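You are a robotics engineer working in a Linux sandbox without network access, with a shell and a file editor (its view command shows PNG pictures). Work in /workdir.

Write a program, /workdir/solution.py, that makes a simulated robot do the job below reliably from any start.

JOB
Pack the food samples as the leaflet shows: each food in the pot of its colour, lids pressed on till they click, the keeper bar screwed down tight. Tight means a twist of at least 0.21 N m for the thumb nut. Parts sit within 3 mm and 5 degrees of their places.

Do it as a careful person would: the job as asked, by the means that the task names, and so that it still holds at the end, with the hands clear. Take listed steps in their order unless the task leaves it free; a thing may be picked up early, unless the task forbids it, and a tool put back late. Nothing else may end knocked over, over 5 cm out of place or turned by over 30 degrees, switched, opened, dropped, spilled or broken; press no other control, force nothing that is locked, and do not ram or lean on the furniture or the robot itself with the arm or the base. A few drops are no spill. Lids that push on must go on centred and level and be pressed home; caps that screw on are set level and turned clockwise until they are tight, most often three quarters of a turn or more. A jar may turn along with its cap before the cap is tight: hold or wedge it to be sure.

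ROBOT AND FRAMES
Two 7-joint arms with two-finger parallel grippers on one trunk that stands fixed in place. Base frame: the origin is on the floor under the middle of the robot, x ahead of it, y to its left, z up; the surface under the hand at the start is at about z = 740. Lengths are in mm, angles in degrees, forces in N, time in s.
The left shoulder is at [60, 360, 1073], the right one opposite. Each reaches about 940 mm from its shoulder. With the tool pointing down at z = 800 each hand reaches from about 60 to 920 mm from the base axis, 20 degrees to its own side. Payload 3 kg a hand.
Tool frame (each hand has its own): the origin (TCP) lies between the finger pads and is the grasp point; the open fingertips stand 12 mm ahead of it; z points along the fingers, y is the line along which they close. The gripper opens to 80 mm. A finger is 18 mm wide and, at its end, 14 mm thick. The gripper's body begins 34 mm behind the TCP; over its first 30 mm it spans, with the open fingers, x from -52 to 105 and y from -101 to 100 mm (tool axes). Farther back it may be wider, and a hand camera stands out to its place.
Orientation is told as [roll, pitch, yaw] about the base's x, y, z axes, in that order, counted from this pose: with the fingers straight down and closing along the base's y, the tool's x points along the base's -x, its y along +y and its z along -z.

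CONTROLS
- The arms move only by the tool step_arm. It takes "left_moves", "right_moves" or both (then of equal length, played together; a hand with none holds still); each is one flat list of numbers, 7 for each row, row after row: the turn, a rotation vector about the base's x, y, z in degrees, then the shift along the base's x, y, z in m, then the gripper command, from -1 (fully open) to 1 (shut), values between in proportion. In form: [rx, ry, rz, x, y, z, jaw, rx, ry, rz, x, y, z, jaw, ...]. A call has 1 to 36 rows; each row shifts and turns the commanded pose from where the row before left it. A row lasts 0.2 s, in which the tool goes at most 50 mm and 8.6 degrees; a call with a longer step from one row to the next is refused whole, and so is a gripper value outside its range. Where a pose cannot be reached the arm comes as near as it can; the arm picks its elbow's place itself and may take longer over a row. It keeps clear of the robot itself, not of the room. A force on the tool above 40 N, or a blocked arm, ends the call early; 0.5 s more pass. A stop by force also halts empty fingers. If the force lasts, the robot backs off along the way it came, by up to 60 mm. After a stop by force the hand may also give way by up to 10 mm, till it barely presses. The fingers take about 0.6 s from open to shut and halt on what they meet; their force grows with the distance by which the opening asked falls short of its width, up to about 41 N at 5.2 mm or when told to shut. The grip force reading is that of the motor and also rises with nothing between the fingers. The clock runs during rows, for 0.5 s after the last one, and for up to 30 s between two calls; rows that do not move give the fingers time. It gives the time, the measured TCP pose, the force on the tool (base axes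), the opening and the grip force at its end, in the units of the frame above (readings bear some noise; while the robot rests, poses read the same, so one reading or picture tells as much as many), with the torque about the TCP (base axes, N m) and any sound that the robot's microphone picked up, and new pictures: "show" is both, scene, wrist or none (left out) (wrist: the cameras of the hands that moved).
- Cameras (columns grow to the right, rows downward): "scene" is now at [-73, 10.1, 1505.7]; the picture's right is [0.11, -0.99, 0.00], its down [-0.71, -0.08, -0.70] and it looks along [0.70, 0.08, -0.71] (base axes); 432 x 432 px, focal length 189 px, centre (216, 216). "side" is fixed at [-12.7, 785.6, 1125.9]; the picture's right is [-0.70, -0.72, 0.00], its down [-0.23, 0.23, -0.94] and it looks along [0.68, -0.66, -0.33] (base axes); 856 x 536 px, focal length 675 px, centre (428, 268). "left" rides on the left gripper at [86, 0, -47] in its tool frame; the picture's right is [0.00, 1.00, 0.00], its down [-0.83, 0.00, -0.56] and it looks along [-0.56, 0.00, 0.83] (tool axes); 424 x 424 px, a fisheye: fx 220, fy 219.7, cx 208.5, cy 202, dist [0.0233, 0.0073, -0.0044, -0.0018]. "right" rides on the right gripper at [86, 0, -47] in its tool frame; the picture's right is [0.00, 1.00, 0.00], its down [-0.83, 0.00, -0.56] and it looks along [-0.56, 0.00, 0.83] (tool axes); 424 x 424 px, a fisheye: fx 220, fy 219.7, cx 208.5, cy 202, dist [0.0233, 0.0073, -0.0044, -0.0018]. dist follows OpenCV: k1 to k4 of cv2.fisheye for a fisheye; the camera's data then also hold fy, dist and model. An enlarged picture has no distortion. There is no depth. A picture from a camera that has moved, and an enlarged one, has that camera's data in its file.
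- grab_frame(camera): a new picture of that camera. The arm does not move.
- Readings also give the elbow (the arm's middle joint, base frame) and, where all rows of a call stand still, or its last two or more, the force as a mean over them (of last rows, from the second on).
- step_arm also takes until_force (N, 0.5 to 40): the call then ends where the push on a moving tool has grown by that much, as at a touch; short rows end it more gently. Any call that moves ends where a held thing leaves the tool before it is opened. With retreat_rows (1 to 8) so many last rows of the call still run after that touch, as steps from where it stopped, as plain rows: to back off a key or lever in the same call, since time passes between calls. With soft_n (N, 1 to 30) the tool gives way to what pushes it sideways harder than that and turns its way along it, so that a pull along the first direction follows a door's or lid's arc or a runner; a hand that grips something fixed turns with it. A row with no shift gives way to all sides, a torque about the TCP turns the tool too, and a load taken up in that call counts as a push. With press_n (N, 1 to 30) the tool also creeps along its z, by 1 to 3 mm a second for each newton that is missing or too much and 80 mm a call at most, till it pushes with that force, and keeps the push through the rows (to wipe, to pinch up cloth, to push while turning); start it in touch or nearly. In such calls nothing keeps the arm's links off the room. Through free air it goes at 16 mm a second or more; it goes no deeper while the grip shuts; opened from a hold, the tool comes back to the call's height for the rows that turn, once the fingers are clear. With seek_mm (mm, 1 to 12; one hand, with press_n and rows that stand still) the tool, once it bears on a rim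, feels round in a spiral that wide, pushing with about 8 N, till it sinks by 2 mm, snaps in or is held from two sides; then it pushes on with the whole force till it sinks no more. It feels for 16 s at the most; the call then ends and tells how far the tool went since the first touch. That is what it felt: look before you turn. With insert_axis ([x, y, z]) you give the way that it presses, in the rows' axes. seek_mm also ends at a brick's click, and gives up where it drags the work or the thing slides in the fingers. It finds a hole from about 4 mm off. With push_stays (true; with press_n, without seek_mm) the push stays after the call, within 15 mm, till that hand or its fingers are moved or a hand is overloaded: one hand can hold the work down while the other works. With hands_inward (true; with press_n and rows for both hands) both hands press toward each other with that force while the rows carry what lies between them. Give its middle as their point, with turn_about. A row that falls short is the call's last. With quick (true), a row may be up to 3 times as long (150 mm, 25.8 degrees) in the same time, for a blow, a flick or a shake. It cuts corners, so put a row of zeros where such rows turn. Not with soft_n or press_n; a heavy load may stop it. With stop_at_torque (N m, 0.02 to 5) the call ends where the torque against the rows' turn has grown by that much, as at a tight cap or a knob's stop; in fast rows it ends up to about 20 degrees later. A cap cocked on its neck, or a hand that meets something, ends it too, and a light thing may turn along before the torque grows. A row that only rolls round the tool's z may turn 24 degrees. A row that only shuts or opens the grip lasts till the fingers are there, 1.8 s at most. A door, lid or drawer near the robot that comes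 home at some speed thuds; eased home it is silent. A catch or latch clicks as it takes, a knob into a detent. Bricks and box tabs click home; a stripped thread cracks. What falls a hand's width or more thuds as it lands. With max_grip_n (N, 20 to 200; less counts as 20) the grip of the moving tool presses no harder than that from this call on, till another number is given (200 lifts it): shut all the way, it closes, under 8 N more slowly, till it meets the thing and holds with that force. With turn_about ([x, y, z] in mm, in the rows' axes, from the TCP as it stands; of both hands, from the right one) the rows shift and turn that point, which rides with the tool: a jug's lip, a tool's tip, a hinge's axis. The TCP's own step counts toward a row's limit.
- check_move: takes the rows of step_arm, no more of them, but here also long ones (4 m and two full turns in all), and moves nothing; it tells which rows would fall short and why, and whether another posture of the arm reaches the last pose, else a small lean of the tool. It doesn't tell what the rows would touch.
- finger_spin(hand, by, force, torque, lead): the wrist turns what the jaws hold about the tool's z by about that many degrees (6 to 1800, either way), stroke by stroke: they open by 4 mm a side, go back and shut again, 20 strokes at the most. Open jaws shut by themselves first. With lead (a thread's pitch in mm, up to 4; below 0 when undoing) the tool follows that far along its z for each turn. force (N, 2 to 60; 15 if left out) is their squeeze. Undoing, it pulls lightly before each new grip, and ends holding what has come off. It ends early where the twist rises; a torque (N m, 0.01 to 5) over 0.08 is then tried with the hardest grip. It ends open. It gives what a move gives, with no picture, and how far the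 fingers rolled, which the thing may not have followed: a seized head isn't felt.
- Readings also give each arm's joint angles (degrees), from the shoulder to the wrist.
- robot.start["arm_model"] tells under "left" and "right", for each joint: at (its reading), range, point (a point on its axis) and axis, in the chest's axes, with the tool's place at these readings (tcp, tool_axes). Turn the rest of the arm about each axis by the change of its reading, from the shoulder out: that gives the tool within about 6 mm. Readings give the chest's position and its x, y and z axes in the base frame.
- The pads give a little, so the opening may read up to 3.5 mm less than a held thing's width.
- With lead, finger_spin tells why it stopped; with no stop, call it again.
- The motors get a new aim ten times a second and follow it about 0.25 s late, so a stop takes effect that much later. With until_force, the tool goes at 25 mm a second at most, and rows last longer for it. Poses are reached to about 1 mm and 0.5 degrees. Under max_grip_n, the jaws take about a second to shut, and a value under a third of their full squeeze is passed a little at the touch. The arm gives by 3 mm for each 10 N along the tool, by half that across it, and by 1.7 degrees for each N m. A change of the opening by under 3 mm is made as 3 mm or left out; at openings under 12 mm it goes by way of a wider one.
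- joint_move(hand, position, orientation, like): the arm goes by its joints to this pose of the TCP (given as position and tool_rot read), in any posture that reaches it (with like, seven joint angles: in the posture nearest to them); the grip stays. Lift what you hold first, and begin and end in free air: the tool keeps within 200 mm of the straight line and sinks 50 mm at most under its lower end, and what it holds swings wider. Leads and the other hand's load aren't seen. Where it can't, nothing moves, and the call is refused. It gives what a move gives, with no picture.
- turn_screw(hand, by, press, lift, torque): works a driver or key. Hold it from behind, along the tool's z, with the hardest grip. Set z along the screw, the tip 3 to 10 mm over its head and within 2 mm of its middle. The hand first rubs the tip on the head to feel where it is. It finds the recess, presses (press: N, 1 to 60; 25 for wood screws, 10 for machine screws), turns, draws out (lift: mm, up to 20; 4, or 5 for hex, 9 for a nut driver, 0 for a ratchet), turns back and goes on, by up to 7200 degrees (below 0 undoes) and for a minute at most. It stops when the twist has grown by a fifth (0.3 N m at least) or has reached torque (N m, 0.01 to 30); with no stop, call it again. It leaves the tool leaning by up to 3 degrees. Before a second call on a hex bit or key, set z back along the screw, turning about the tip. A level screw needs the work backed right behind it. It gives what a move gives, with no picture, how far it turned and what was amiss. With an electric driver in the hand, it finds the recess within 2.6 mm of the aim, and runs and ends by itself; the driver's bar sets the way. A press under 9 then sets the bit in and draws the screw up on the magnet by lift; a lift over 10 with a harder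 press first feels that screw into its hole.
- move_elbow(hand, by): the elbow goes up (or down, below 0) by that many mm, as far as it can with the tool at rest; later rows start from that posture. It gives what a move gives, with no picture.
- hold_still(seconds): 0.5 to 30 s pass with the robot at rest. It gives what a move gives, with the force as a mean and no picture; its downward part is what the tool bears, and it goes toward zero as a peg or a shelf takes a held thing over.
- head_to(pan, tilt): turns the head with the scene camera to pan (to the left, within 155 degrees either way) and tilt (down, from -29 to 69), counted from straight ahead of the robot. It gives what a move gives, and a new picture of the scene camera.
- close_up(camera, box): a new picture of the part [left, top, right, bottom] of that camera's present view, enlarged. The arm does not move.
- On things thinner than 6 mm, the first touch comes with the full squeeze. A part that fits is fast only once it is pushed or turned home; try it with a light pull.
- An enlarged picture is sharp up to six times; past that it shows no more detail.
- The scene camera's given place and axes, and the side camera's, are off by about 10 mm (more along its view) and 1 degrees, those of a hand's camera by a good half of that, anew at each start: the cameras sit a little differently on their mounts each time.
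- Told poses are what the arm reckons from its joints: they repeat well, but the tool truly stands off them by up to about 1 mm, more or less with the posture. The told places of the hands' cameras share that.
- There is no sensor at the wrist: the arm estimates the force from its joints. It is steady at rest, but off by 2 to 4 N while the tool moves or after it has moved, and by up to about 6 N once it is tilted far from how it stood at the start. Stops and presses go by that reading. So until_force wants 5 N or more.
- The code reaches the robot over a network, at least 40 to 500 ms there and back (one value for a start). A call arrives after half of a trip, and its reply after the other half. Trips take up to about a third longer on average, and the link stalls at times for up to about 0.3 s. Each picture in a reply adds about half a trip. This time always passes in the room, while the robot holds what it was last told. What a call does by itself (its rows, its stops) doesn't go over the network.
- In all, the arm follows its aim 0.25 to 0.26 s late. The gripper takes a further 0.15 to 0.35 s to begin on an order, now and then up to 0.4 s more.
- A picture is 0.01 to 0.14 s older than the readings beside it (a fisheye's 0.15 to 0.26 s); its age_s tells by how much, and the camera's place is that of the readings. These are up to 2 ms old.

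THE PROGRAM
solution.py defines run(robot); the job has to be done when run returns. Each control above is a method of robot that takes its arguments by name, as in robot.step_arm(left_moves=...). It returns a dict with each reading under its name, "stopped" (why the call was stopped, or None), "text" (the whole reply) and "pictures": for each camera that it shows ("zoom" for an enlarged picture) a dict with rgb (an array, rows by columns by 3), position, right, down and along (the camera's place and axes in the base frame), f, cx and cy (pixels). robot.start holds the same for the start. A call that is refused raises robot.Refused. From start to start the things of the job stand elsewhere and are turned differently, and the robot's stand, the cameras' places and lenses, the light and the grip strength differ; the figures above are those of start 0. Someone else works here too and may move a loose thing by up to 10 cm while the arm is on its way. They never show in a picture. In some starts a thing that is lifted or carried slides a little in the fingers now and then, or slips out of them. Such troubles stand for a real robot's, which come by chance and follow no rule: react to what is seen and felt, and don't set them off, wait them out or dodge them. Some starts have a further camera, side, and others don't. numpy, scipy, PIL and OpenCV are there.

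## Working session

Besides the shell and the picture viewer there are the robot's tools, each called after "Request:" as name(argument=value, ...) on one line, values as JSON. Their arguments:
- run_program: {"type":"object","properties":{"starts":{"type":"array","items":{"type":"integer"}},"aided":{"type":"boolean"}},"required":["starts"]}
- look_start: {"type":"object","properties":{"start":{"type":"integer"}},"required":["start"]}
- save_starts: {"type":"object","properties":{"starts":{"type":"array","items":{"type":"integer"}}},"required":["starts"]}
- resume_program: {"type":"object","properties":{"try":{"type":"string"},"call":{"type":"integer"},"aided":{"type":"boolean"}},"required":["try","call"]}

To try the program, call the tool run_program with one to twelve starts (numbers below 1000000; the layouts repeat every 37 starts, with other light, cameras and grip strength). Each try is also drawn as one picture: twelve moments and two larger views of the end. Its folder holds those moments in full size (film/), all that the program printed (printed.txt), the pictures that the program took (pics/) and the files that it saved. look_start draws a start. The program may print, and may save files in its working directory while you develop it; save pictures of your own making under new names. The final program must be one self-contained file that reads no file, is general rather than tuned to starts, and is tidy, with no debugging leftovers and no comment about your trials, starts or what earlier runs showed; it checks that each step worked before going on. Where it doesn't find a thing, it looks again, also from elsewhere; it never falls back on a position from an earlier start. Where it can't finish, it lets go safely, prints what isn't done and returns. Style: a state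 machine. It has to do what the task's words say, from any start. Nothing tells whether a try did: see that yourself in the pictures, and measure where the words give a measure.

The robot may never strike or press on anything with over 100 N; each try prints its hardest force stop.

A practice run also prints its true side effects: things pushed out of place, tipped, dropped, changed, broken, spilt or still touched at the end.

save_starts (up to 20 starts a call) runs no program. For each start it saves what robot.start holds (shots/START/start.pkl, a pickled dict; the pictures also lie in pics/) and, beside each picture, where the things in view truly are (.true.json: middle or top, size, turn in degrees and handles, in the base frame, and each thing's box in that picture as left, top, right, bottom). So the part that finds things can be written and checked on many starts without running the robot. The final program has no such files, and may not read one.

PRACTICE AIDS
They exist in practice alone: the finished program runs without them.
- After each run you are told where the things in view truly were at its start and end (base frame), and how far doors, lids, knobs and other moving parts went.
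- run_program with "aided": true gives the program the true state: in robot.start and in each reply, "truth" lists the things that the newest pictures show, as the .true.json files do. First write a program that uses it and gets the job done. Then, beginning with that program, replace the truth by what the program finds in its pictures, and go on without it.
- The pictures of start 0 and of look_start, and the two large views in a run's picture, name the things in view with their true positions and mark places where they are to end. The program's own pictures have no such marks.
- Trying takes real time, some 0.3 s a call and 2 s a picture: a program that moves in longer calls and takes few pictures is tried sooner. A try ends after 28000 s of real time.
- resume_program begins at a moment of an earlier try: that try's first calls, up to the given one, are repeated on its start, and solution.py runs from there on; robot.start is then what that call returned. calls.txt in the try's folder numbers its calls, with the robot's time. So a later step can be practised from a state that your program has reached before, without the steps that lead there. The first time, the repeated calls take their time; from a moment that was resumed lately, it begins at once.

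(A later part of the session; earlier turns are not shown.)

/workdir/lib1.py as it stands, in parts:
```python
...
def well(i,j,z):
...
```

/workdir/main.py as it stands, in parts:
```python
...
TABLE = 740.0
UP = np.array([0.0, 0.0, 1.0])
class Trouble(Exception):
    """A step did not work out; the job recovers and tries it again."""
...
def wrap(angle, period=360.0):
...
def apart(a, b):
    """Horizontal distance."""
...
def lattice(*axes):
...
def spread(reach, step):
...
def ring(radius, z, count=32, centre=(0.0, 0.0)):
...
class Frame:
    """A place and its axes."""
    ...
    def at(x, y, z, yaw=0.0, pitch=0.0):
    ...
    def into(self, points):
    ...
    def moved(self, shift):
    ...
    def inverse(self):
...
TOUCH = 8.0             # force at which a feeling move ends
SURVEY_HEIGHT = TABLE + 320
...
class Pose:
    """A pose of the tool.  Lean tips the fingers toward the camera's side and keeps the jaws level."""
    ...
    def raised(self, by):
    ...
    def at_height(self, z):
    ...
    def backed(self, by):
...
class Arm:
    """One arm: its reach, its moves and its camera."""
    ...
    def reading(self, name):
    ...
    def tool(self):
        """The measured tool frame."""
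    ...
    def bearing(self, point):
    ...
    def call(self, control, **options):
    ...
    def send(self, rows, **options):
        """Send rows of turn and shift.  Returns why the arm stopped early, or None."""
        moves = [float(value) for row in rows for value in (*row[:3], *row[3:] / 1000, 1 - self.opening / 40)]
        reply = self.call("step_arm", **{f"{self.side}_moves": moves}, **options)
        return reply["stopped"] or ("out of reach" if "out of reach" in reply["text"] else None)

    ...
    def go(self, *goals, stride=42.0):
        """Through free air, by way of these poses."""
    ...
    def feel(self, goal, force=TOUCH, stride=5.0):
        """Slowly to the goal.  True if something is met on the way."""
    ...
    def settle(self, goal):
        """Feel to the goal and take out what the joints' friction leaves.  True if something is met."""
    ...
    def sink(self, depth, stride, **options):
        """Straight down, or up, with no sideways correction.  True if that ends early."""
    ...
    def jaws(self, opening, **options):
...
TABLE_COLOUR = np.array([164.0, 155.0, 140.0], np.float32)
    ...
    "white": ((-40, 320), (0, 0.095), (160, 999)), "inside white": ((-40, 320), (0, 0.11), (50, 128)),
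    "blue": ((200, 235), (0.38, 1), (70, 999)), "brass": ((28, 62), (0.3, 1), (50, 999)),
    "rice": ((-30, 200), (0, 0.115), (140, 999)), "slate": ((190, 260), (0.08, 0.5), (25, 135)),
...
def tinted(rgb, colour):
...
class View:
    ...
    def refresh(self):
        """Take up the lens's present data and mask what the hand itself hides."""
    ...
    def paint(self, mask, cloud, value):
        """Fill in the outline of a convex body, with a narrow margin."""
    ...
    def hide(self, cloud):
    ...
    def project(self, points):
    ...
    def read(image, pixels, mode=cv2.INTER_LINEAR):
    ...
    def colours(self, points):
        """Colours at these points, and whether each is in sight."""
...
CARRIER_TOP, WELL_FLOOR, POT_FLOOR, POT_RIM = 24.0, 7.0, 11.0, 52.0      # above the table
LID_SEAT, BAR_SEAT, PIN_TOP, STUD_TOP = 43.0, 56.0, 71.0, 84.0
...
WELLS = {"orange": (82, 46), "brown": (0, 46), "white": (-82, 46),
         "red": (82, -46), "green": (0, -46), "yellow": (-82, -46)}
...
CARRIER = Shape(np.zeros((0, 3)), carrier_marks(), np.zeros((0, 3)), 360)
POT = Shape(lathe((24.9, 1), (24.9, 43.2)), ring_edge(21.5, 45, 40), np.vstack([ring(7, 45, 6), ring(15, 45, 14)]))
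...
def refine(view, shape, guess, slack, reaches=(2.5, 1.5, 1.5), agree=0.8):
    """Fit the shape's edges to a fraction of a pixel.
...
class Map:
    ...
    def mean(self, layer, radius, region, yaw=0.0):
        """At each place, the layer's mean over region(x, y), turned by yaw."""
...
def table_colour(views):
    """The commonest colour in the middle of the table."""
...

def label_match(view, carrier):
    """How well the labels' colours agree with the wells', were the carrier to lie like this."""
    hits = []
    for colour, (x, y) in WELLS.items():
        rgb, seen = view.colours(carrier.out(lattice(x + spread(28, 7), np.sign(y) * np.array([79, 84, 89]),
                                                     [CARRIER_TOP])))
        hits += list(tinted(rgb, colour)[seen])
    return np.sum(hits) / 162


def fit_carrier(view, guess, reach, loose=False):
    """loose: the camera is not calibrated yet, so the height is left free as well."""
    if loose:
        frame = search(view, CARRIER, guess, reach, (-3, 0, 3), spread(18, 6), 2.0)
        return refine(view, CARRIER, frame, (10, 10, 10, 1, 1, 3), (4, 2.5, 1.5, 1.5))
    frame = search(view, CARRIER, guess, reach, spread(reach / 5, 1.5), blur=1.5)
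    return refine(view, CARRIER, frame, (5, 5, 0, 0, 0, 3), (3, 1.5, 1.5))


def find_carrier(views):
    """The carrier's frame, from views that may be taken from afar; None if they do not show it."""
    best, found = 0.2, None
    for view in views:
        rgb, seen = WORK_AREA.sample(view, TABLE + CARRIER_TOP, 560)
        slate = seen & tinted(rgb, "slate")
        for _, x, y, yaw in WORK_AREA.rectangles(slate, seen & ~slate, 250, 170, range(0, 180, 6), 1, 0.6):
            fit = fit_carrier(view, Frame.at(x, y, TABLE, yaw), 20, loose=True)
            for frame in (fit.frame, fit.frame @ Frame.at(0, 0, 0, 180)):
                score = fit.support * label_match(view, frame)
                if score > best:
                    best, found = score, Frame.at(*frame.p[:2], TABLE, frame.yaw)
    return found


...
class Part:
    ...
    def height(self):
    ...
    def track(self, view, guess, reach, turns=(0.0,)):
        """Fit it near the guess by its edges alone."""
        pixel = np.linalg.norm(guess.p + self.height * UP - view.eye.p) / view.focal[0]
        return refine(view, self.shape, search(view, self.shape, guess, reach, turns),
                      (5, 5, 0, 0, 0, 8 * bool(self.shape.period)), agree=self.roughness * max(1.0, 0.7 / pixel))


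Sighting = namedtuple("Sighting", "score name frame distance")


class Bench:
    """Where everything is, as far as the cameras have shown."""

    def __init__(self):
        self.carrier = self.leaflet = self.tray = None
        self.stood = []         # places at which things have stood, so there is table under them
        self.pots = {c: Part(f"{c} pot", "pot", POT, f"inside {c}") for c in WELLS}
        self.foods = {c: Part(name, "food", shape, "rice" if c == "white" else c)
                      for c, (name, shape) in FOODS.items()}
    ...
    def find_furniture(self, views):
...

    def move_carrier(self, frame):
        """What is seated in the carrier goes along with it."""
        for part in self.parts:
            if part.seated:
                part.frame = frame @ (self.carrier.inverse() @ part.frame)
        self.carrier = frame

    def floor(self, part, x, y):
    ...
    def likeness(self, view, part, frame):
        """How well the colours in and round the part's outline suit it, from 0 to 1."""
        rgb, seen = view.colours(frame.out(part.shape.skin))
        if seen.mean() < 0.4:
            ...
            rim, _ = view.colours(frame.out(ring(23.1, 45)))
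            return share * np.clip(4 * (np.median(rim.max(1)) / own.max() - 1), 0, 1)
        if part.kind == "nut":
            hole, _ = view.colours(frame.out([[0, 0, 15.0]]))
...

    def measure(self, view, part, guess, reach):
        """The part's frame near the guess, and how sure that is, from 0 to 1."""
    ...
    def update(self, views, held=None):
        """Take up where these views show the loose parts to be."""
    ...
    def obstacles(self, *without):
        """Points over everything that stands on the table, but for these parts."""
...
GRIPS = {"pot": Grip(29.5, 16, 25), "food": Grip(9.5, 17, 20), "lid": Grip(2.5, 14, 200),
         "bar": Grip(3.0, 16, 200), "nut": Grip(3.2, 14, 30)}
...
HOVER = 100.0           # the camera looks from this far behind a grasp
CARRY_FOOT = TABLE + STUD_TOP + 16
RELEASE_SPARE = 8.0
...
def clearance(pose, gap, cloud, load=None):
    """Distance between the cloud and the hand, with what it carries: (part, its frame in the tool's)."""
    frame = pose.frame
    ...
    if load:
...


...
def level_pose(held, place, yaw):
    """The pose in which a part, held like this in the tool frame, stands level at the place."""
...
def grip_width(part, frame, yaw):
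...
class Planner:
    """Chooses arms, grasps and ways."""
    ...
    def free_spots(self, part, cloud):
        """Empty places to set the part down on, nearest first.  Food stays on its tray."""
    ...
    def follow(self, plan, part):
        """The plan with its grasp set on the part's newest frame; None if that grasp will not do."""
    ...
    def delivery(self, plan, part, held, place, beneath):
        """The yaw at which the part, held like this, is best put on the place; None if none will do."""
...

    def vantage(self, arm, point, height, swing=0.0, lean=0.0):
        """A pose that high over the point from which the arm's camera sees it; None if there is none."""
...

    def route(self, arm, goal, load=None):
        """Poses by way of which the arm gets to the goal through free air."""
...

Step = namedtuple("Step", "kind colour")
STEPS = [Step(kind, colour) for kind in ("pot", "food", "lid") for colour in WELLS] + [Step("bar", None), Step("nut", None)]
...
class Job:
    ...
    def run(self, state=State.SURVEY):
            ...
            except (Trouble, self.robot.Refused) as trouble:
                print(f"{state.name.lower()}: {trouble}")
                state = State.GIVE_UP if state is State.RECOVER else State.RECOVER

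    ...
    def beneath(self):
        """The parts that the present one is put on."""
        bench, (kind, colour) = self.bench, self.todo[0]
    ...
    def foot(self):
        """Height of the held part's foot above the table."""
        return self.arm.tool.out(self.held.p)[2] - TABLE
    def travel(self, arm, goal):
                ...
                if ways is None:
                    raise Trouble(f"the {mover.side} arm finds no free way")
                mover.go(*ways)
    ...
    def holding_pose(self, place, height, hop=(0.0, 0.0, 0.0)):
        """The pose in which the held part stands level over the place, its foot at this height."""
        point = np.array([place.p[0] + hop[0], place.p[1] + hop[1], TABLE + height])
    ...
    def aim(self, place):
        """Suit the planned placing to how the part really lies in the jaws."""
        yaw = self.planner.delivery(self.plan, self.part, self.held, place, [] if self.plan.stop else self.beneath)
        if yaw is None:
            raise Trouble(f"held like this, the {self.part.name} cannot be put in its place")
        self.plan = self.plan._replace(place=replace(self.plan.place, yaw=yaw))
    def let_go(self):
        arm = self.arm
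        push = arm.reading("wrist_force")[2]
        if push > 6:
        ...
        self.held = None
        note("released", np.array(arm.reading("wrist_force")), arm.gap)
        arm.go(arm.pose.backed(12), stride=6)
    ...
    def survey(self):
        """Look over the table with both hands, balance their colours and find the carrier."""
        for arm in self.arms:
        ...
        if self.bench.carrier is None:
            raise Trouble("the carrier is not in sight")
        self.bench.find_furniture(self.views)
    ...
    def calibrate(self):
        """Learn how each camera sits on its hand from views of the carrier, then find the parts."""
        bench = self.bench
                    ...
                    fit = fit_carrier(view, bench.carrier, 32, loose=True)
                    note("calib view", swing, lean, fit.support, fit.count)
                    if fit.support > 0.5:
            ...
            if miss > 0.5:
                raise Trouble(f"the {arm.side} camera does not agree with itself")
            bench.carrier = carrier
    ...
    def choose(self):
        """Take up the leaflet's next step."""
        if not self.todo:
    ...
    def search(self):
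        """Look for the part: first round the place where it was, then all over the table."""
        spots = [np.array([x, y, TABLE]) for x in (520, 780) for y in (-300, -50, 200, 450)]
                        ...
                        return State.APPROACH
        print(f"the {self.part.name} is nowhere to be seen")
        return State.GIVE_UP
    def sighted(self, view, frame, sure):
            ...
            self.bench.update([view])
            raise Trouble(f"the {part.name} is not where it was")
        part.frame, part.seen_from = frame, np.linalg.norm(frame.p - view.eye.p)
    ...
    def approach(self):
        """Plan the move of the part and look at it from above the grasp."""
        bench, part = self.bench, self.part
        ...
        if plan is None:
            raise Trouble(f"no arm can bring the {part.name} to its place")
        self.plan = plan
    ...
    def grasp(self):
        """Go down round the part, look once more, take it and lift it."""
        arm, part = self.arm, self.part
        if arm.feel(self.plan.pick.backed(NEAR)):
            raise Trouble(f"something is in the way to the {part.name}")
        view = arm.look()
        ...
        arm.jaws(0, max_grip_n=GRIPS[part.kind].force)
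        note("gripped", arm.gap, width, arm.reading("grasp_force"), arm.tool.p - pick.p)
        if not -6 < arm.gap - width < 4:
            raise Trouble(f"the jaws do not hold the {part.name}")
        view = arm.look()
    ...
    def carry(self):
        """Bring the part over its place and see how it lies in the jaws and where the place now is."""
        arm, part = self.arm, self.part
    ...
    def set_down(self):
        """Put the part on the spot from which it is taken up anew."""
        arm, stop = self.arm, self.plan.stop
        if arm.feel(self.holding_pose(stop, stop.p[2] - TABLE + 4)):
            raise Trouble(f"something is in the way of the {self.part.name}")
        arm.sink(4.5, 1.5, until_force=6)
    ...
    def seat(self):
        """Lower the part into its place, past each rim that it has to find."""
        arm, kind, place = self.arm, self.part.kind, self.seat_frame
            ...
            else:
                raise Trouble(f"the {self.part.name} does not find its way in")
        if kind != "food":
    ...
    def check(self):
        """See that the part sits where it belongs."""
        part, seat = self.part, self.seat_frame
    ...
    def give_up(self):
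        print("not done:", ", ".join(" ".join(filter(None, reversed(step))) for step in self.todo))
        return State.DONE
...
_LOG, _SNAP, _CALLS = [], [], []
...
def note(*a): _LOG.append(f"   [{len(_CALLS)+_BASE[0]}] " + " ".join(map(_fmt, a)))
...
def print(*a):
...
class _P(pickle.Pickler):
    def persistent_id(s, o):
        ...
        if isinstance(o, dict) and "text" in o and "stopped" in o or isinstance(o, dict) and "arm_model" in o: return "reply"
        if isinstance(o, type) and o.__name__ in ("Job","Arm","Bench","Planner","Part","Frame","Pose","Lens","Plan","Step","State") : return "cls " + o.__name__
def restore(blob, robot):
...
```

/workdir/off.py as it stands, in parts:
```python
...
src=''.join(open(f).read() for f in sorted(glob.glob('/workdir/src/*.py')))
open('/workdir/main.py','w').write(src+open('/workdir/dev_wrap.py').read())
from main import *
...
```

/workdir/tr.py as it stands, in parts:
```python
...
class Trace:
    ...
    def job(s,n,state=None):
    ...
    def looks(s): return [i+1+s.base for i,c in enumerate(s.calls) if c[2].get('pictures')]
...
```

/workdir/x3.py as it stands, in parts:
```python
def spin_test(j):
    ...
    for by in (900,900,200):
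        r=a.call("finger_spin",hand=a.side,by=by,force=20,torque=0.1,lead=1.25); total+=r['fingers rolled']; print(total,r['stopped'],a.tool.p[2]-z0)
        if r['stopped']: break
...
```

```bash
cd /workdir && cp -r src src_v1 && python3 - <<'EOF'
import re
def sub(f,a,b,n=1):
    s=open(f).read(); assert s.count(a)>=1,(f,a); open(f,'w').write(s.replace(a,b) if n==0 else s.replace(a,b,n))
# ---- arm
sub('src/b_arm.py','''        return reply["stopped"] or ("out of reach" if''','''        if "left the tool" in (reply["stopped"] or ""):
            raise Trouble(f"the {self.side} hand has lost what it held")
        return reply["stopped"] or ("out of reach" if''')
# ---- tints
sub('src/c_view.py','''    "blue": ((200''','''    "rim red": ((-15, 10), (0.4, 1), (50, 999)), "rim orange": ((12, 30), (0.58, 1), (80, 999)),
    "rim brown": ((5, 35), (0.25, 0.56), (35, 125)), "rim yellow": ((35, 56), (0.5, 1), (80, 999)),
    "rim green": ((95, 160), (0.3, 1), (40, 999)), "rim white": ((-40, 320), (0, 0.085), (100, 999)),
    "blue": ((200''')
# ---- bench
sub('src/e_bench.py','''def label_match(view, carrier):
    """How well the labels' colours agree with the wells', were the carrier to lie like this."""
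    hits = []
    for colour, (x, y) in WELLS.items():
        rgb, seen = view.colours(carrier.out(lattice(x + spread(28, 7), np.sign(y) * np.array([79, 84, 89]),
                                                     [CARRIER_TOP])))
        hits += list(tinted(rgb, colour)[seen])
    return np.sum(hits) / 162


def fit_carrier(view, guess, reach, loose=False):
    """loose: the camera is not calibrated yet, so the height is left free as well."""
    if loose:
        frame = search(view, CARRIER, guess, reach, (-3, 0, 3), spread(18, 6), 2.0)
        return refine(view, CARRIER, frame, (10, 10, 10, 1, 1, 3), (4, 2.5, 1.5, 1.5))
    frame = search(view, CARRIER, guess, reach, spread(reach / 5, 1.5), blur=1.5)
    return refine(view, CARRIER, frame, (5, 5, 0, 0, 0, 3), (3, 1.5, 1.5))
''','''def label_match(view, carrier):
    """What share of the labels shows in the colours of the wells, were the carrier to lie like this."""
    hits = []
    for colour, (x, y) in WELLS.items():
        rgb, seen = view.colours(carrier.out(lattice(x + spread(28, 7), np.sign(y) * np.array([79, 84, 89]),
                                                     [CARRIER_TOP])))
        hits += list(tinted(rgb, colour) & seen)
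    return np.mean(hits)


def fit_empty_carrier(view, guess, reach):
    """For a camera that is not calibrated yet: the height and tilt are left free as well."""
    frame = search(view, CARRIER, guess, reach, (-3, 0, 3), spread(18, 6), 2.0)
    return refine(view, CARRIER, frame, (10, 10, 10, 1, 1, 3), (4, 2.5, 1.5, 1.5))
''')
sub('src/e_bench.py','fit = fit_carrier(view, Frame.at(x, y, TABLE, yaw), 20, loose=True)','fit = fit_empty_carrier(view, Frame.at(x, y, TABLE, yaw), 20)')
sub('src/e_bench.py','''    def move_carrier(self, frame):
        """What is seated in the carrier goes along with it."""
        for part in self.parts:
            if part.seated:
                part.frame = frame @ (self.carrier.inverse() @ part.frame)
        self.carrier = frame
''','''    def loaded_carrier(self, view, frame):
        """The carrier's shape, with the edges of it and of its load that show were it at this frame."""
        eye, covered, marks = frame.into(view.eye.p), np.zeros_like(view.clear), []

        def uncovered(edges):
            return edges[view.read(covered, view.project(frame.out(edges[:, :3])), cv2.INTER_NEAREST) == 0]

        load = [(part, self.carrier.inverse() @ part.frame) for part in self.parts
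                if part.seated and part.kind != "food"]
        for part, seat in sorted(load, key=lambda entry: (-round(entry[1].p[2]), apart(entry[1].p, eye))):
            edges = part.shape.marks if part.kind == "pot" else part.shape.edges(seat.into(eye))
            marks.append(uncovered(np.hstack([seat.out(edges[:, :3]), edges[:, 3:] @ seat.axes.T])))
            view.paint(covered, (frame @ seat).out(part.shape.hull), 1)
        return replace(CARRIER, marks=np.vstack(marks + [uncovered(CARRIER.marks)]))

    def locate_carrier(self, view):
        """Measure the carrier anew, also if it has been moved; its load goes along.  False if it is not seen."""
        for reach, swing, blur in ((4, 1, 1.5), (24, 6, 1.5), (112, 36, 3.0)):
            frame = search(view, self.loaded_carrier(view, self.carrier), self.carrier, reach,
                           spread(swing, blur), blur=blur)
            shape = self.loaded_carrier(view, frame)
            fit = refine(view, shape, search(view, shape, frame, 2 * blur, (-1, 0, 1)),
                         (5, 5, 0, 0, 0, 3), (3, 1.5, 1.5))
            note("carrier", reach, fit.frame.p - self.carrier.p, fit.frame.yaw - self.carrier.yaw, fit.support, fit.count, label_match(view, fit.frame))
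            if fit.support > 0.55 and fit.count > 60:
                for part in self.parts:
                    if part.seated:
                        part.frame = fit.frame @ (self.carrier.inverse() @ part.frame)
                self.carrier = fit.frame
                return True
        return False

    @staticmethod
    def filled(view, pot):
        """Whether something brighter than its wall lies in the pot; None if the view does not tell."""
        floor = pot.frame.out(np.vstack([ring(radius, 25, 12) for radius in (4, 8, 12)]))
        mouth = pot.frame.out([0, 0, 45])
        crossing = floor + (view.eye.p - floor) * ((mouth[2] - floor[:, 2:]) / (view.eye.p[2] - floor[:, 2:]))
        (inside, seen), (wall, _), (rim, _) = (
            view.colours(points) for points in (floor, pot.frame.out(POT.skin), pot.frame.out(ring(23.1, 45))))
        seen &= np.linalg.norm(crossing - mouth, axis=1) < 19.5
        if seen.sum() < 5:
            return None
        contrast = np.percentile(inside[seen].max(1), 70) - np.percentile(wall.max(1), 25)
        note("filled", pot.name, contrast / np.median(rim.max(1)), seen.sum())
        return bool(contrast > 0.16 * np.median(rim.max(1)))
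''')
sub('src/e_bench.py','''            return share * np.clip(4 * (np.median(rim.max(1)) / own.max() - 1), 0, 1)
''','''            near = np.linalg.norm(frame.p - view.eye.p) < 260
            return max(share * np.clip(4 * (np.median(rim.max(1)) / own.max() - 1), 0, 1),
                       near * tinted(rim, part.tint.replace("inside", "rim")).mean() * 0.8)
''')
sub('src/e_bench.py','''                      (5, 5, 0, 0, 0, 8 * bool(self.shape.period)), agree=self.roughness * max(1.0, 0.7 / pixel))
''','''                      (5, 5, 0, 0, 0, 8 * bool(self.shape.period)), agree=self.roughness * max(1.0, 0.7 / pixel))

    def track_in_hand(self, view, held, enough):
        """Fit it in the tool frame, near where it was held: it may have slid or swung between the pads."""
        slack = (3, 3, 3, 0, 0, 0) if self.kind == "food" else (3, 0.3, 3, 0, 3, 0)
        best = None
        for x, z, pitch in sorted(lattice([0, -4, 4], [0, 3, 6, 9], [0, -7, 7]), key=lambda v: np.abs(v).sum()):
            fit = refine(view, self.shape, view.tool @ Frame.at(x, 0, z, 0, pitch) @ held, slack,
                         agree=1.5 * self.roughness)
            best = fit if best is None or fit.support > best.support else best
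            if best.support >= enough:
                break
        return best._replace(frame=view.tool.inverse() @ best.frame)
''')
# ---- planner
sub('src/f_plan.py','''    def vantage(self,''','''    def lay_by(self, plan, part, held):
        """The plan changed to putting the held part down on a free spot; None if none is in reach."""
        for spot in self.free_spots(part, self.bench.obstacles(part)):
            for yaw in (plan.arm.pose.yaw, plan.pick.yaw):
                pose = level_pose(held, spot, yaw)
                changed = plan._replace(place=pose, stop=Frame.at(*spot, (pose.frame @ held).yaw))
                if self.delivery(changed, part, held, changed.stop, []) is not None:
                    return changed
        return None

    def vantage(self,''')
sub('src/f_plan.py','''    def vantage(self, arm, point, height, swing=0.0, lean=0.0):''','''    def vantage(self, arm, point, height, swing=0.0, lean=0.0):''')
EOF
cat > src/g_job.py <<'EOF'


# ---------------------------------------------------------------- the job

class State(Enum):
    SURVEY = auto()
    CALIBRATE = auto()
    CHOOSE = auto()
    SEARCH = auto()
    APPROACH = auto()
    GRASP = auto()
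    CARRY = auto()
    SET_DOWN = auto()
    SEAT = auto()
    PRESS = auto()
    CHECK = auto()
    SPIN = auto()
    TIGHTEN = auto()
    INSPECT = auto()
    RECOVER = auto()
    GIVE_UP = auto()
    DONE = auto()


Step = namedtuple("Step", "kind colour")
STEPS = ([Step(kind, colour) for kind in ("pot", "food", "lid") for colour in WELLS]
         + [Step("bar", None), Step("nut", None)])
SURVEY_SPOTS = {"right": ((690, -200), (430, -250)), "left": ((430, 130), (690, 130), (690, 470), (430, 470))}
CALIBRATION_VIEWS = ((0, 0), (60, -10), (-60, -10), (0, -25), (0, 20))      # swing, lean
SEATS = {"pot": WELL_FLOOR, "food": POT_RIM - 7.5, "lid": LID_SEAT, "bar": BAR_SEAT, "nut": BAR_SEAT + 10}
NEAR = 28.0             # the last look is taken from this far behind a grasp
SHIFTS = [(0.0, 0.0, 0.0)] + [(x, y, 0.0) for x, y, _ in np.vstack([ring(1.2, 0, 6), ring(2.4, 0, 12)])]
TWISTS = [(0.0, 0.0, angle) for angle in (0, 1.2, -1.2, 2.4, -2.4, 3.6, -3.6)]
RIMS = {"pot": [(CARRIER_TOP, SHIFTS)], "lid": [(POT_RIM, SHIFTS)], "nut": [(STUD_TOP, SHIFTS)],
        "bar": [(STUD_TOP, SHIFTS), (PIN_TOP, TWISTS)]}
THREAD_LEAD = 1.25
MOST_SETBACKS = 6       # in one step


class Job:
    def __init__(self, robot):
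        self.robot = robot
        self.arms = [Arm(robot, side) for side in ("right", "left")]
        self.bench = Bench()
        self.planner = Planner(self.bench, self.arms)
        self.todo = list(STEPS)
        self.views = []
        self.part = self.plan = self.last_place = None
        self.held = None        # the part's frame in the tool's, while it is in the jaws
        self.first_fit = None   # how it showed there before it was lifted
        self.grip_gap = 0.0
        self.setbacks = self.attempts = 0

    def run(self, state=State.SURVEY):
        while state is not State.DONE:
            try:
                state = self.enter(state)
            except (Trouble, self.robot.Refused) as trouble:
                print(f"{state.name.lower()}: {trouble}")
                self.setbacks += 1
                state = State.RECOVER if self.setbacks <= MOST_SETBACKS else State.GIVE_UP

    def enter(self, state):
        return getattr(self, state.name.lower())()

    # ------------------------------------------------------------ helpers

    @property
    def arm(self):
        return self.plan.arm

    @property
    def seat_frame(self):
        kind, colour = self.todo[0]
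        return self.bench.carrier @ Frame.at(*WELLS.get(colour, (0, 0)), SEATS[kind])

    @property
    def beneath(self):
        """The parts that the present one is put on."""
        bench, (kind, colour) = self.bench, self.todo[0]
        return {"pot": [], "bar": bench.lids, "nut": [bench.bar]}.get(kind, [bench.pots.get(colour)])

    @property
    def foot(self):
        """Height of the held part's foot above the table."""
        return self.arm.tool.out(self.held.p)[2] - TABLE

    @property
    def holding(self):
        return self.held is not None and abs(self.arm.gap - self.grip_gap) < 5

    def load(self, arm):
        return (self.part, self.held) if self.held and arm is self.arm else None

    def travel(self, arm, goal):
        """Send this arm to the goal, once the other one is out of the way."""
        for mover, end in [(other, other.rest) for other in self.arms if other is not arm] + [(arm, goal)]:
            if mover is arm or np.linalg.norm(mover.pose.p - end.p) > 10:
                ways = self.planner.route(mover, end, self.load(mover))
                if ways is None:
                    raise Trouble(f"the {mover.side} arm finds no free way")
                mover.go(*ways)

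    def look(self, arm):
        """A picture in which what the hand carries is masked."""
        view = arm.look()
        if self.load(arm):
            view.hide((view.tool @ self.held).out(self.part.shape.hull))
        return view

    def views_of(self, point, height=210.0):
        """Pictures of this place, one after the other, from all sides that an arm can reach."""
        arms = [self.arm] if self.held else sorted(self.arms, key=lambda arm: apart(arm.pose.p, point))
        for swing in (0, 50, -50):
            for arm in arms:
                pose = self.planner.vantage(arm, np.array([*point[:2], TABLE]), height, swing, -10)
                if pose and apart(pose.p, point) < 120:
                    self.travel(arm, pose)
                    yield self.look(arm)
                    break

    def follow_carrier(self, view):
        """Measure the carrier, from elsewhere if need be.  True if it stands where it stood."""
        before = self.bench.carrier
        if self.bench.locate_carrier(view):
            return apart(before.p, self.bench.carrier.p) < 6 and abs(wrap(before.yaw - self.bench.carrier.yaw)) < 3
        if any(self.bench.locate_carrier(view) for view in self.views_of(before.p)):
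            return False
        raise Trouble("the carrier is not in sight")

    def sighted(self, view, frame, sure):
        """Take up a new measure of the part.  False if the planned grasp no longer suits it."""
        part = self.part
        note("sight", part.name, frame.p, frame.p - part.frame.p, frame.yaw, sure)
        if not sure:
            self.last_place, part.frame = part.frame.p, None
            self.bench.update([view])
            raise Trouble(f"the {part.name} is not where it was")
        part.frame, part.seen_from = frame, np.linalg.norm(frame.p - view.eye.p)
        plan = self.planner.follow(self.plan, part)
        self.plan = plan or self.plan
        return plan is not None

    def follow_slide(self, view):
        """Take up how the part has moved in the jaws since it was gripped."""
        first = self.first_fit
        fit = self.part.track_in_hand(view, first.frame, 0.8 * first.support)
        slide = fit.frame @ first.frame.inverse()
        shift = np.linalg.norm(slide.out(self.held.p) - self.held.p)
        swing = np.degrees(Rotation.from_matrix(slide.axes).magnitude())
        note("in hand", slide.out(self.held.p) - self.held.p, swing, first.support, fit.support, fit.count, self.arm.gap)
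        if fit.support > 0.7 * first.support and (shift > 1.5 or swing > 2.5):
            self.held, self.first_fit = slide @ self.held, first._replace(frame=fit.frame)

    def holding_pose(self, place, height, hop=(0.0, 0.0, 0.0)):
        """The pose in which the held part stands level over the place, its foot at this height."""
        point = np.array([place.p[0] + hop[0], place.p[1] + hop[1], TABLE + height])
        return level_pose(self.held, point, self.plan.place.yaw + hop[2])

    def aim(self, place):
        """Suit the planned placing to how the part really lies in the jaws."""
        yaw = self.planner.delivery(self.plan, self.part, self.held, place, [] if self.plan.stop else self.beneath)
        if yaw is None:
            raise Trouble(f"held like this, the {self.part.name} cannot be put in its place")
        self.plan = self.plan._replace(place=replace(self.plan.place, yaw=yaw))

    def find_way_in(self, place, rim, hops, offset):
        """Lower the part past a rim, trying small hops till it sinks.  Returns the offset that worked."""
        arm = self.arm
        for hop in hops:
            goal = self.holding_pose(place, rim + 2.5, offset + hop)
            if self.foot > rim + 12 and arm.feel(goal.raised(5)) or arm.settle(goal):
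                raise Trouble(f"something is in the way of the {self.part.name}")
            arm.sink(7, 1.5, until_force=6)
            note("hop", np.array(hop), self.foot - rim, (arm.tool.p - goal.p)[:2], np.array(arm.reading("wrist_force")))
            if self.foot < rim - 2.5:
                return offset + hop
            arm.sink(-4, 4)
        raise Trouble(f"the {self.part.name} does not find its way in")

    def let_go(self):
        arm = self.arm
        push = arm.reading("wrist_force")[2]
        if push > 6:
            arm.sink(-0.3 * (push - 2), 3.0)
        self.part.frame, self.part.seen_from = arm.tool @ self.held, np.inf
        self.last_place, self.held = self.part.frame.p, None
        arm.jaws(arm.gap + RELEASE_SPARE + 1)
        note("released", np.array(arm.reading("wrist_force")), arm.gap, arm.sounds)
        self.withdraw()

    def withdraw(self):
        self.arm.go(self.arm.pose.backed(12), stride=6)
        self.arm.go(self.arm.pose.backed(HOVER - 12), stride=30)

    # ------------------------------------------------------------ states

    def survey(self):
        """Look over the table with both hands, balance their colours and find the carrier."""
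        for arm in self.arms:
            arm.go(arm.pose.at_height(SURVEY_HEIGHT))
        self.views = []
        for arm in self.arms:
            views = []
            for x, y in SURVEY_SPOTS[arm.side]:
                arm.go(Pose(np.array([x, y, SURVEY_HEIGHT]), 12.0 * self.setbacks * (-1) ** self.setbacks))
                views.append(arm.look())
            arm.go(arm.rest)
            if arm.lens.gain is None:
                arm.lens.gain = TABLE_COLOUR / table_colour(views)
            self.views += views
        for view in self.views:
            view.refresh()
        self.bench.carrier = find_carrier(self.views)
        if self.bench.carrier is None:
            raise Trouble("the carrier is not in sight")
        self.bench.find_furniture(self.views)
        return State.CALIBRATE

    def calibrate(self):
        """Learn how each camera sits on its hand from views of the carrier, then find the parts."""
        bench = self.bench
        for arm in self.arms:
            views, frames = [], []
            for swing, lean in CALIBRATION_VIEWS:
                pose = self.planner.vantage(arm, bench.carrier.out([0, 0, CARRIER_TOP]), 165, swing, lean)
                if pose:
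                    self.travel(arm, pose)
                    view = arm.look()
                    fit = fit_empty_carrier(view, bench.carrier, 32)
                    note("calib view", swing, lean, fit.support, fit.count)
                    if fit.support > 0.5:
                        views.append(view)
                        frames.append(fit.frame)
            carrier, miss = calibrate(arm.lens, views, frames) if len(views) > 2 else (None, np.inf)
            note("calib", arm.side, miss, arm.lens.error, carrier and carrier.p, carrier and carrier.yaw)
            if miss > 0.5:
                arm.lens.error = np.zeros(7)
                raise Trouble(f"the {arm.side} camera does not agree with itself")
            bench.carrier = carrier
        for view in self.views:
            view.refresh()
        bench.find_furniture(self.views)
        bench.update(self.views)
        bench.stood = [part.frame.p for part in bench.parts if part.frame] + [bench.carrier.p]
        self.views, self.setbacks = [], 0
        return State.CHOOSE

    def choose(self):
        """Take up the leaflet's next step."""
        if not self.todo:
            return State.INSPECT
        bench, (kind, colour) = self.bench, self.todo[0]
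        if kind == "lid":
            self.part = min((lid for lid in bench.lids if not lid.seated),
                            key=lambda lid: apart(lid.frame.p, bench.carrier.p) if lid.frame else np.inf)
        else:
            self.part = {"pot": bench.pots.get(colour), "food": bench.foods.get(colour),
                         "bar": bench.bar, "nut": bench.nut}[kind]
        return State.APPROACH if self.part.frame else State.SEARCH

    def search(self):
        """Look for the part: first round the place where it was, then all over the table."""
        spots = list(lattice([520, 780], [-300, -50, 200, 450], [TABLE]))
        if self.last_place is not None:
            spots = [self.last_place] + sorted(spots, key=lambda spot: apart(spot, self.last_place))
        for arm in self.arms:
            arm.opening = 80.0
        for spot in spots:
            for view in self.views_of(spot):
                self.bench.update([view])
                if self.part.frame:
                    return State.APPROACH
        print(f"the {self.part.name} is nowhere to be seen")
        return State.GIVE_UP

    def approach(self):
        """Plan the move of the part and look at it from above the grasp."""
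        bench, part = self.bench, self.part
        self.attempts += 1
        plan = self.planner.plan(part, self.seat_frame, self.beneath)
        if plan is None or self.attempts > 2 * MOST_SETBACKS:
            raise Trouble(f"no arm can bring the {part.name} to its place")
        self.plan = plan
        note("plan", part.name, plan.arm.side, plan.cost, plan.pick, plan.place, plan.stop and plan.stop.p)
        self.arm.opening = min(grip_width(part, part.frame, plan.pick.yaw) + GRIPS[part.kind].spare, 80.0)
        self.travel(self.arm, plan.pick.backed(HOVER))
        view = self.arm.look()
        bench.update([view])
        frame, score = bench.measure(view, part, part.frame, 8)
        note("score", score)
        return State.GRASP if self.sighted(view, frame, score > 0.4) else State.APPROACH

    def grasp(self):
        """Go down round the part, look once more, take it and lift it."""
        arm, part = self.arm, self.part
        if arm.feel(self.plan.pick.backed(NEAR)):
            raise Trouble(f"something is in the way to the {part.name}")
        view = arm.look()
        fit = part.track(view, part.frame, 4)
        note("support", fit.support, fit.count)
        if not self.sighted(view, fit.frame, fit.support > 0.45):
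            arm.go(arm.pose.backed(HOVER - NEAR))
            return State.APPROACH
        pick = self.plan.pick
        if arm.feel(pick.backed(NEAR - 5)) or arm.feel(pick):
            self.planner.failed.append((part, arm, pick))
            raise Trouble(f"something is in the way to the {part.name}")
        width = grip_width(part, part.frame, pick.yaw)
        arm.jaws(0, max_grip_n=GRIPS[part.kind].force)
        note("gripped", arm.gap, width, arm.reading("grasp_force"), arm.tool.p - pick.p)
        if not -6 < arm.gap - width < 4:
            self.planner.failed.append((part, arm, pick))
            raise Trouble(f"the jaws do not hold the {part.name}")
        view = arm.look()
        fit = part.track(view, Frame.at(*part.frame.p, part.frame.yaw if part.shape.period else pick.yaw), 3)
        self.held, self.grip_gap = view.tool.inverse() @ fit.frame, arm.gap
        self.first_fit = part.track_in_hand(view, self.held, 0.0)
        note("held", self.held.p, fit.frame.p - part.frame.p, fit.support, fit.count)
        arm.go(pick.raised(12), stride=6)
        arm.go(pick.raised(CARRY_FOOT - part.frame.p[2]), stride=30)
        return State.CARRY

    def carry(self):
        """Bring the part over its place and see how it lies in the jaws and where the place now is."""
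        arm, place = self.arm, self.plan.stop or self.seat_frame
        self.aim(place)
        self.travel(arm, self.holding_pose(place, CARRY_FOOT - TABLE))
        view = arm.look()
        if not self.holding:
            raise Trouble(f"the {self.part.name} has slipped out")
        self.follow_slide(view)
        if self.plan.stop:
            return State.SET_DOWN
        view.hide((view.tool @ self.held).out(self.part.shape.hull))
        if not self.follow_carrier(view):
            raise Trouble("the carrier has to be approached anew")
        self.aim(self.seat_frame)
        return State.SEAT

    def set_down(self):
        """Put the part on the spot from which it is taken up anew."""
        arm, stop = self.arm, self.plan.stop
        if arm.feel(self.holding_pose(stop, stop.p[2] - TABLE + 4)):
            raise Trouble(f"something is in the way of the {self.part.name}")
        arm.sink(5, 1.5, until_force=6)
        self.let_go()
        self.part.frame = Frame.at(*self.part.frame.p[:2], stop.p[2], self.part.frame.yaw)
        return State.APPROACH

    def seat(self):
        """Lower the part into its place, past each rim that it has to find."""
        arm, part, place = self.arm, self.part, self.seat_frame
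        arm.sounds = ""
        if part.kind == "food":
            if arm.settle(self.holding_pose(place, SEATS["food"])):
                raise Trouble(f"the {part.name} does not go into its pot")
            pot = self.beneath[0]
            fit = replace(pot, shape=replace(POT, hull=np.zeros((0, 3)))).track(self.look(arm), pot.frame, 2) if 0 else refine(self.look(arm), POT, pot.frame, (2, 2, 0, 0, 0, 0), agree=1.5)
            note("pot beneath", fit.frame.p - pot.frame.p, fit.support, fit.count)
        else:
            offset = np.zeros(3)
            for rim, hops in RIMS[part.kind]:
                offset = self.find_way_in(place, rim, hops, offset)
            rest = SEATS[part.kind] + {"nut": 7, "lid": 1}.get(part.kind, 0)
            arm.sink(self.foot - rest - 3, 4, until_force=TOUCH + 4) or arm.sink(6, 1.5, until_force=TOUCH)
            note("down", self.foot - rest, np.array(arm.reading("wrist_force")))
            if not -2.2 < self.foot - rest < 3:
                raise Trouble(f"the {part.name} does not come to rest in its place")
        if not self.holding:
            raise Trouble(f"the {part.name} has slipped out")
        if part.kind == "lid":
            return State.PRESS
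        if part.kind == "nut":
            return State.SPIN
        self.let_go()
        return State.CHECK

    def press(self):
        """Push the lid home till it clicks."""
        arm = self.arm
        for _ in range(14):
            if "snap" in arm.sounds:
                self.let_go()
                return State.CHECK
            if arm.reading("wrist_force")[2] > 33 or self.foot < LID_SEAT - 6:
                break
            arm.sink(1.5, 1.0)
            note("press", self.foot - LID_SEAT, np.array(arm.reading("wrist_force")), arm.sounds)
        raise Trouble("the lid does not click")

    def check(self):
        """See that the part sits where it belongs."""
        bench, part = self.bench, self.part
        view = self.arm.look()
        seat = self.seat_frame
        if part.kind == "food":
            seat = seat.moved((POT_FLOOR - SEATS["food"]) * UP)
            note("check", part.name, bench.filled(view, self.beneath[0]))
        else:
            frame, score = bench.measure(view, part, seat, 5)
            note("check", part.name, frame.p - seat.p, score, part.track(view, seat, 5).support)
        part.frame, part.seated = seat, True
        bench.locate_carrier(view)
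        self.todo.pop(0)
        self.setbacks = self.attempts = 0
        self.last_place = None
        return State.CHOOSE

    def spin(self):
        """Run the nut down its thread till it meets the bar."""
        arm = self.arm
        self.held = None
        for _ in range(5):
            reply = arm.call("finger_spin", hand=arm.side, by=720, force=20, torque=0.08, lead=THREAD_LEAD)
            arm.opening = arm.gap
            note("spin", reply["fingers rolled"], reply["strokes"], arm.tool.p, arm.gap)
            if reply["stopped"]:
                return State.TIGHTEN
        raise Trouble("the nut does not get tight")

    def tighten(self):
        arm = self.arm
        pose = arm.pose
        yaw = arm.bearing(pose.p) + arm.roll_range[1] - 15
        arm.opening = 44.0
        arm.go(Pose(pose.p, yaw))
        arm.settle(Pose(np.array([*self.bench.carrier.p[:2], pose.p[2]]), yaw - 6))
        arm.sounds = ""
        for label, count in (("free", 16), ("held", 70)):
            out = []
            for _ in range(count):
                stop = arm.send([np.array([0, 0, -3.0, 0, 0, -3.0 * THREAD_LEAD / 360])])
                out.append(f"{arm.reading('torque')[2]:.2f}" + (stop or ""))
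                if "pop" in arm.sounds or "crack" in arm.sounds:
                    break
            note(label, *out, arm.sounds)
            arm.jaws(0 if label == "free" else 44, max_grip_n=200)
        note(arm.sounds)
        self.withdraw()
        self.bench.nut.frame, self.bench.nut.seated = self.seat_frame, True
        self.todo.pop(0)
        return State.INSPECT

    def inspect(self):
        """A last look at the packed carrier, and the hands away from it."""
        self.follow_carrier(self.arm.look())
        self.travel(self.arm, self.arm.rest)
        return State.DONE

    def recover(self):
        """Get clear of what went wrong and decide how to go on."""
        if not self.bench.stood:
            return State.SURVEY
        if self.plan is None:
            return State.CHOOSE
        arm, part = self.arm, self.part
        if self.held:
            arm.call("hold_still", seconds=1.0)
        if self.holding:
            if self.foot < CARRY_FOOT - TABLE - 2:
                arm.go(arm.pose.raised(CARRY_FOOT - TABLE - self.foot), stride=8)
            if self.setbacks % 2 == 0 or self.plan.stop:
                self.plan = self.planner.lay_by(self.plan, part, self.held) or self.plan
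            return State.CARRY
        if self.held:
            self.last_place, self.held, part.frame = arm.tool.p, None, None
        if arm.tool.p[2] < CARRY_FOOT + 30:
            arm.jaws(max(arm.opening, 2 * part.radius + RELEASE_SPARE))
            self.withdraw()
        return State.CHOOSE

    def give_up(self):
        print("not done:", ", ".join(" ".join(filter(None, reversed(step))) for step in self.todo))
        return State.DONE


def run(robot):
    Job(robot).run()
EOF
python3 - <<'EOF'
s=open('/workdir/src/g_job.py').read()
s=s.replace("replace(pot, shape=replace(POT, hull=np.zeros((0, 3)))).track(self.look(arm), pot.frame, 2) if 0 else ","")
open('/workdir/src/g_job.py','w').write(s)
s=open('/workdir/dev_wrap.py').read()
s=s.replace('"Plan","Step","State")','"Plan","Step","State","Fit")')
open('/workdir/dev_wrap.py','w').write(s)
EOF
cat > t20.py <<'EOF'
from tr import *
import main
T=Trace('023_start5')
for n in T.looks():
    j=T.job(49); v=T.view(n,j); j.bench.carrier=T.job(37).bench.carrier if 0 else j.bench.carrier
    t=time.time(); main._LOG.clear(); ok=j.bench.locate_carrier(v); print(n,ok,j.bench.carrier.p,j.bench.carrier.yaw,round(time.time()-t,1)); print('\n'.join(main._LOG))
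EOF
python3 t20.py; python3 t11.py 2>&1 | tail -45 | cut -c1-200
```

```text
39 True [764.7  105.72 740.  ] 1.222938713167645 1.5
   [0] carrier 4 [ 0.34 -6.96  0.  ] 1.65 0.22 176 0.00
   [0] carrier 24 [ 27.95 -15.85   0.  ] -5.56 0.33 182 0.00
   [0] carrier 112 [31.67 84.9   0.  ] 0.67 0.86 210 0.64
   [0] !! 39 True [764.7  105.72 740.  ] 1.22 1.50
41 False [733.04  20.82 740.  ] 0.5566144003726298 1.7
   [0] carrier 4 [-10.25  -0.31   0.  ] 1.65 0.13 37 0.00
   [0] carrier 24 [ -5.93 -17.2    0.  ] 6.06 0.16 53 0.00
   [0] carrier 112 [-39.99  81.83   0.  ] -4.71 0.20 148 0.00
   [0] !! 41 False [733.04  20.82 740.  ] 0.56 1.70
45 False [733.04  20.82 740.  ] 0.5566144003726298 1.6
   [0] carrier 4 [-8.51 -4.25  0.  ] -2.50 0.00 0 0.00
   [0] carrier 24 [-28.2   -5.67   0.  ] 4.60 0.02 3 0.00
   [0] carrier 112 [-88.74  56.15   0.  ] -32.25 0.21 64 0.00
   [0] !! 45 False [733.04  20.82 740.  ] 0.56 1.60
49 True [763.53 105.02 740.  ] 1.1698448972949549 4.5
   [0] carrier 4 [0.38 7.11 0.  ] 2.45 0.10 307 0.00
   [0] carrier 24 [28.45  0.28  0.  ] -5.01 0.21 307 0.00
   [0] carrier 112 [30.49 84.2   0.  ] 0.61 0.95 292 0.52
   [0] !! 49 True [763.53 105.02 740.  ] 1.17 4.50
239 True [763.59 104.5  740.  ] 1.1478235961218481 2.4
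   [0] carrier 4 [-3.71  2.67  0.  ] 1.76 0.08 328 0.00
   [0] carrier 24 [30.59 -8.43  0.  ] -1.88 0.21 317 0.00
   [0] carrier 112 [30.56 83.68  0.  ] 0.59 0.93 321 0.67
   [0] !! 239 True [763.59 104.5  740.  ] 1.15 2.40
Traceback (most recent call last):
  File "/workdir/t11.py", line 24, in <module>
    txt+=pl.arm.side[0]+(str(pl.pick.lean) if pl.pick.lean else ''); pl.arm.pose=pl.place
                                                                     ^^^^^^^^^^^
AttributeError: property 'pose' of 'Arm' object has no setter
```

```bash
cd /workdir && python3 build.py
```

```text
(no output)
```

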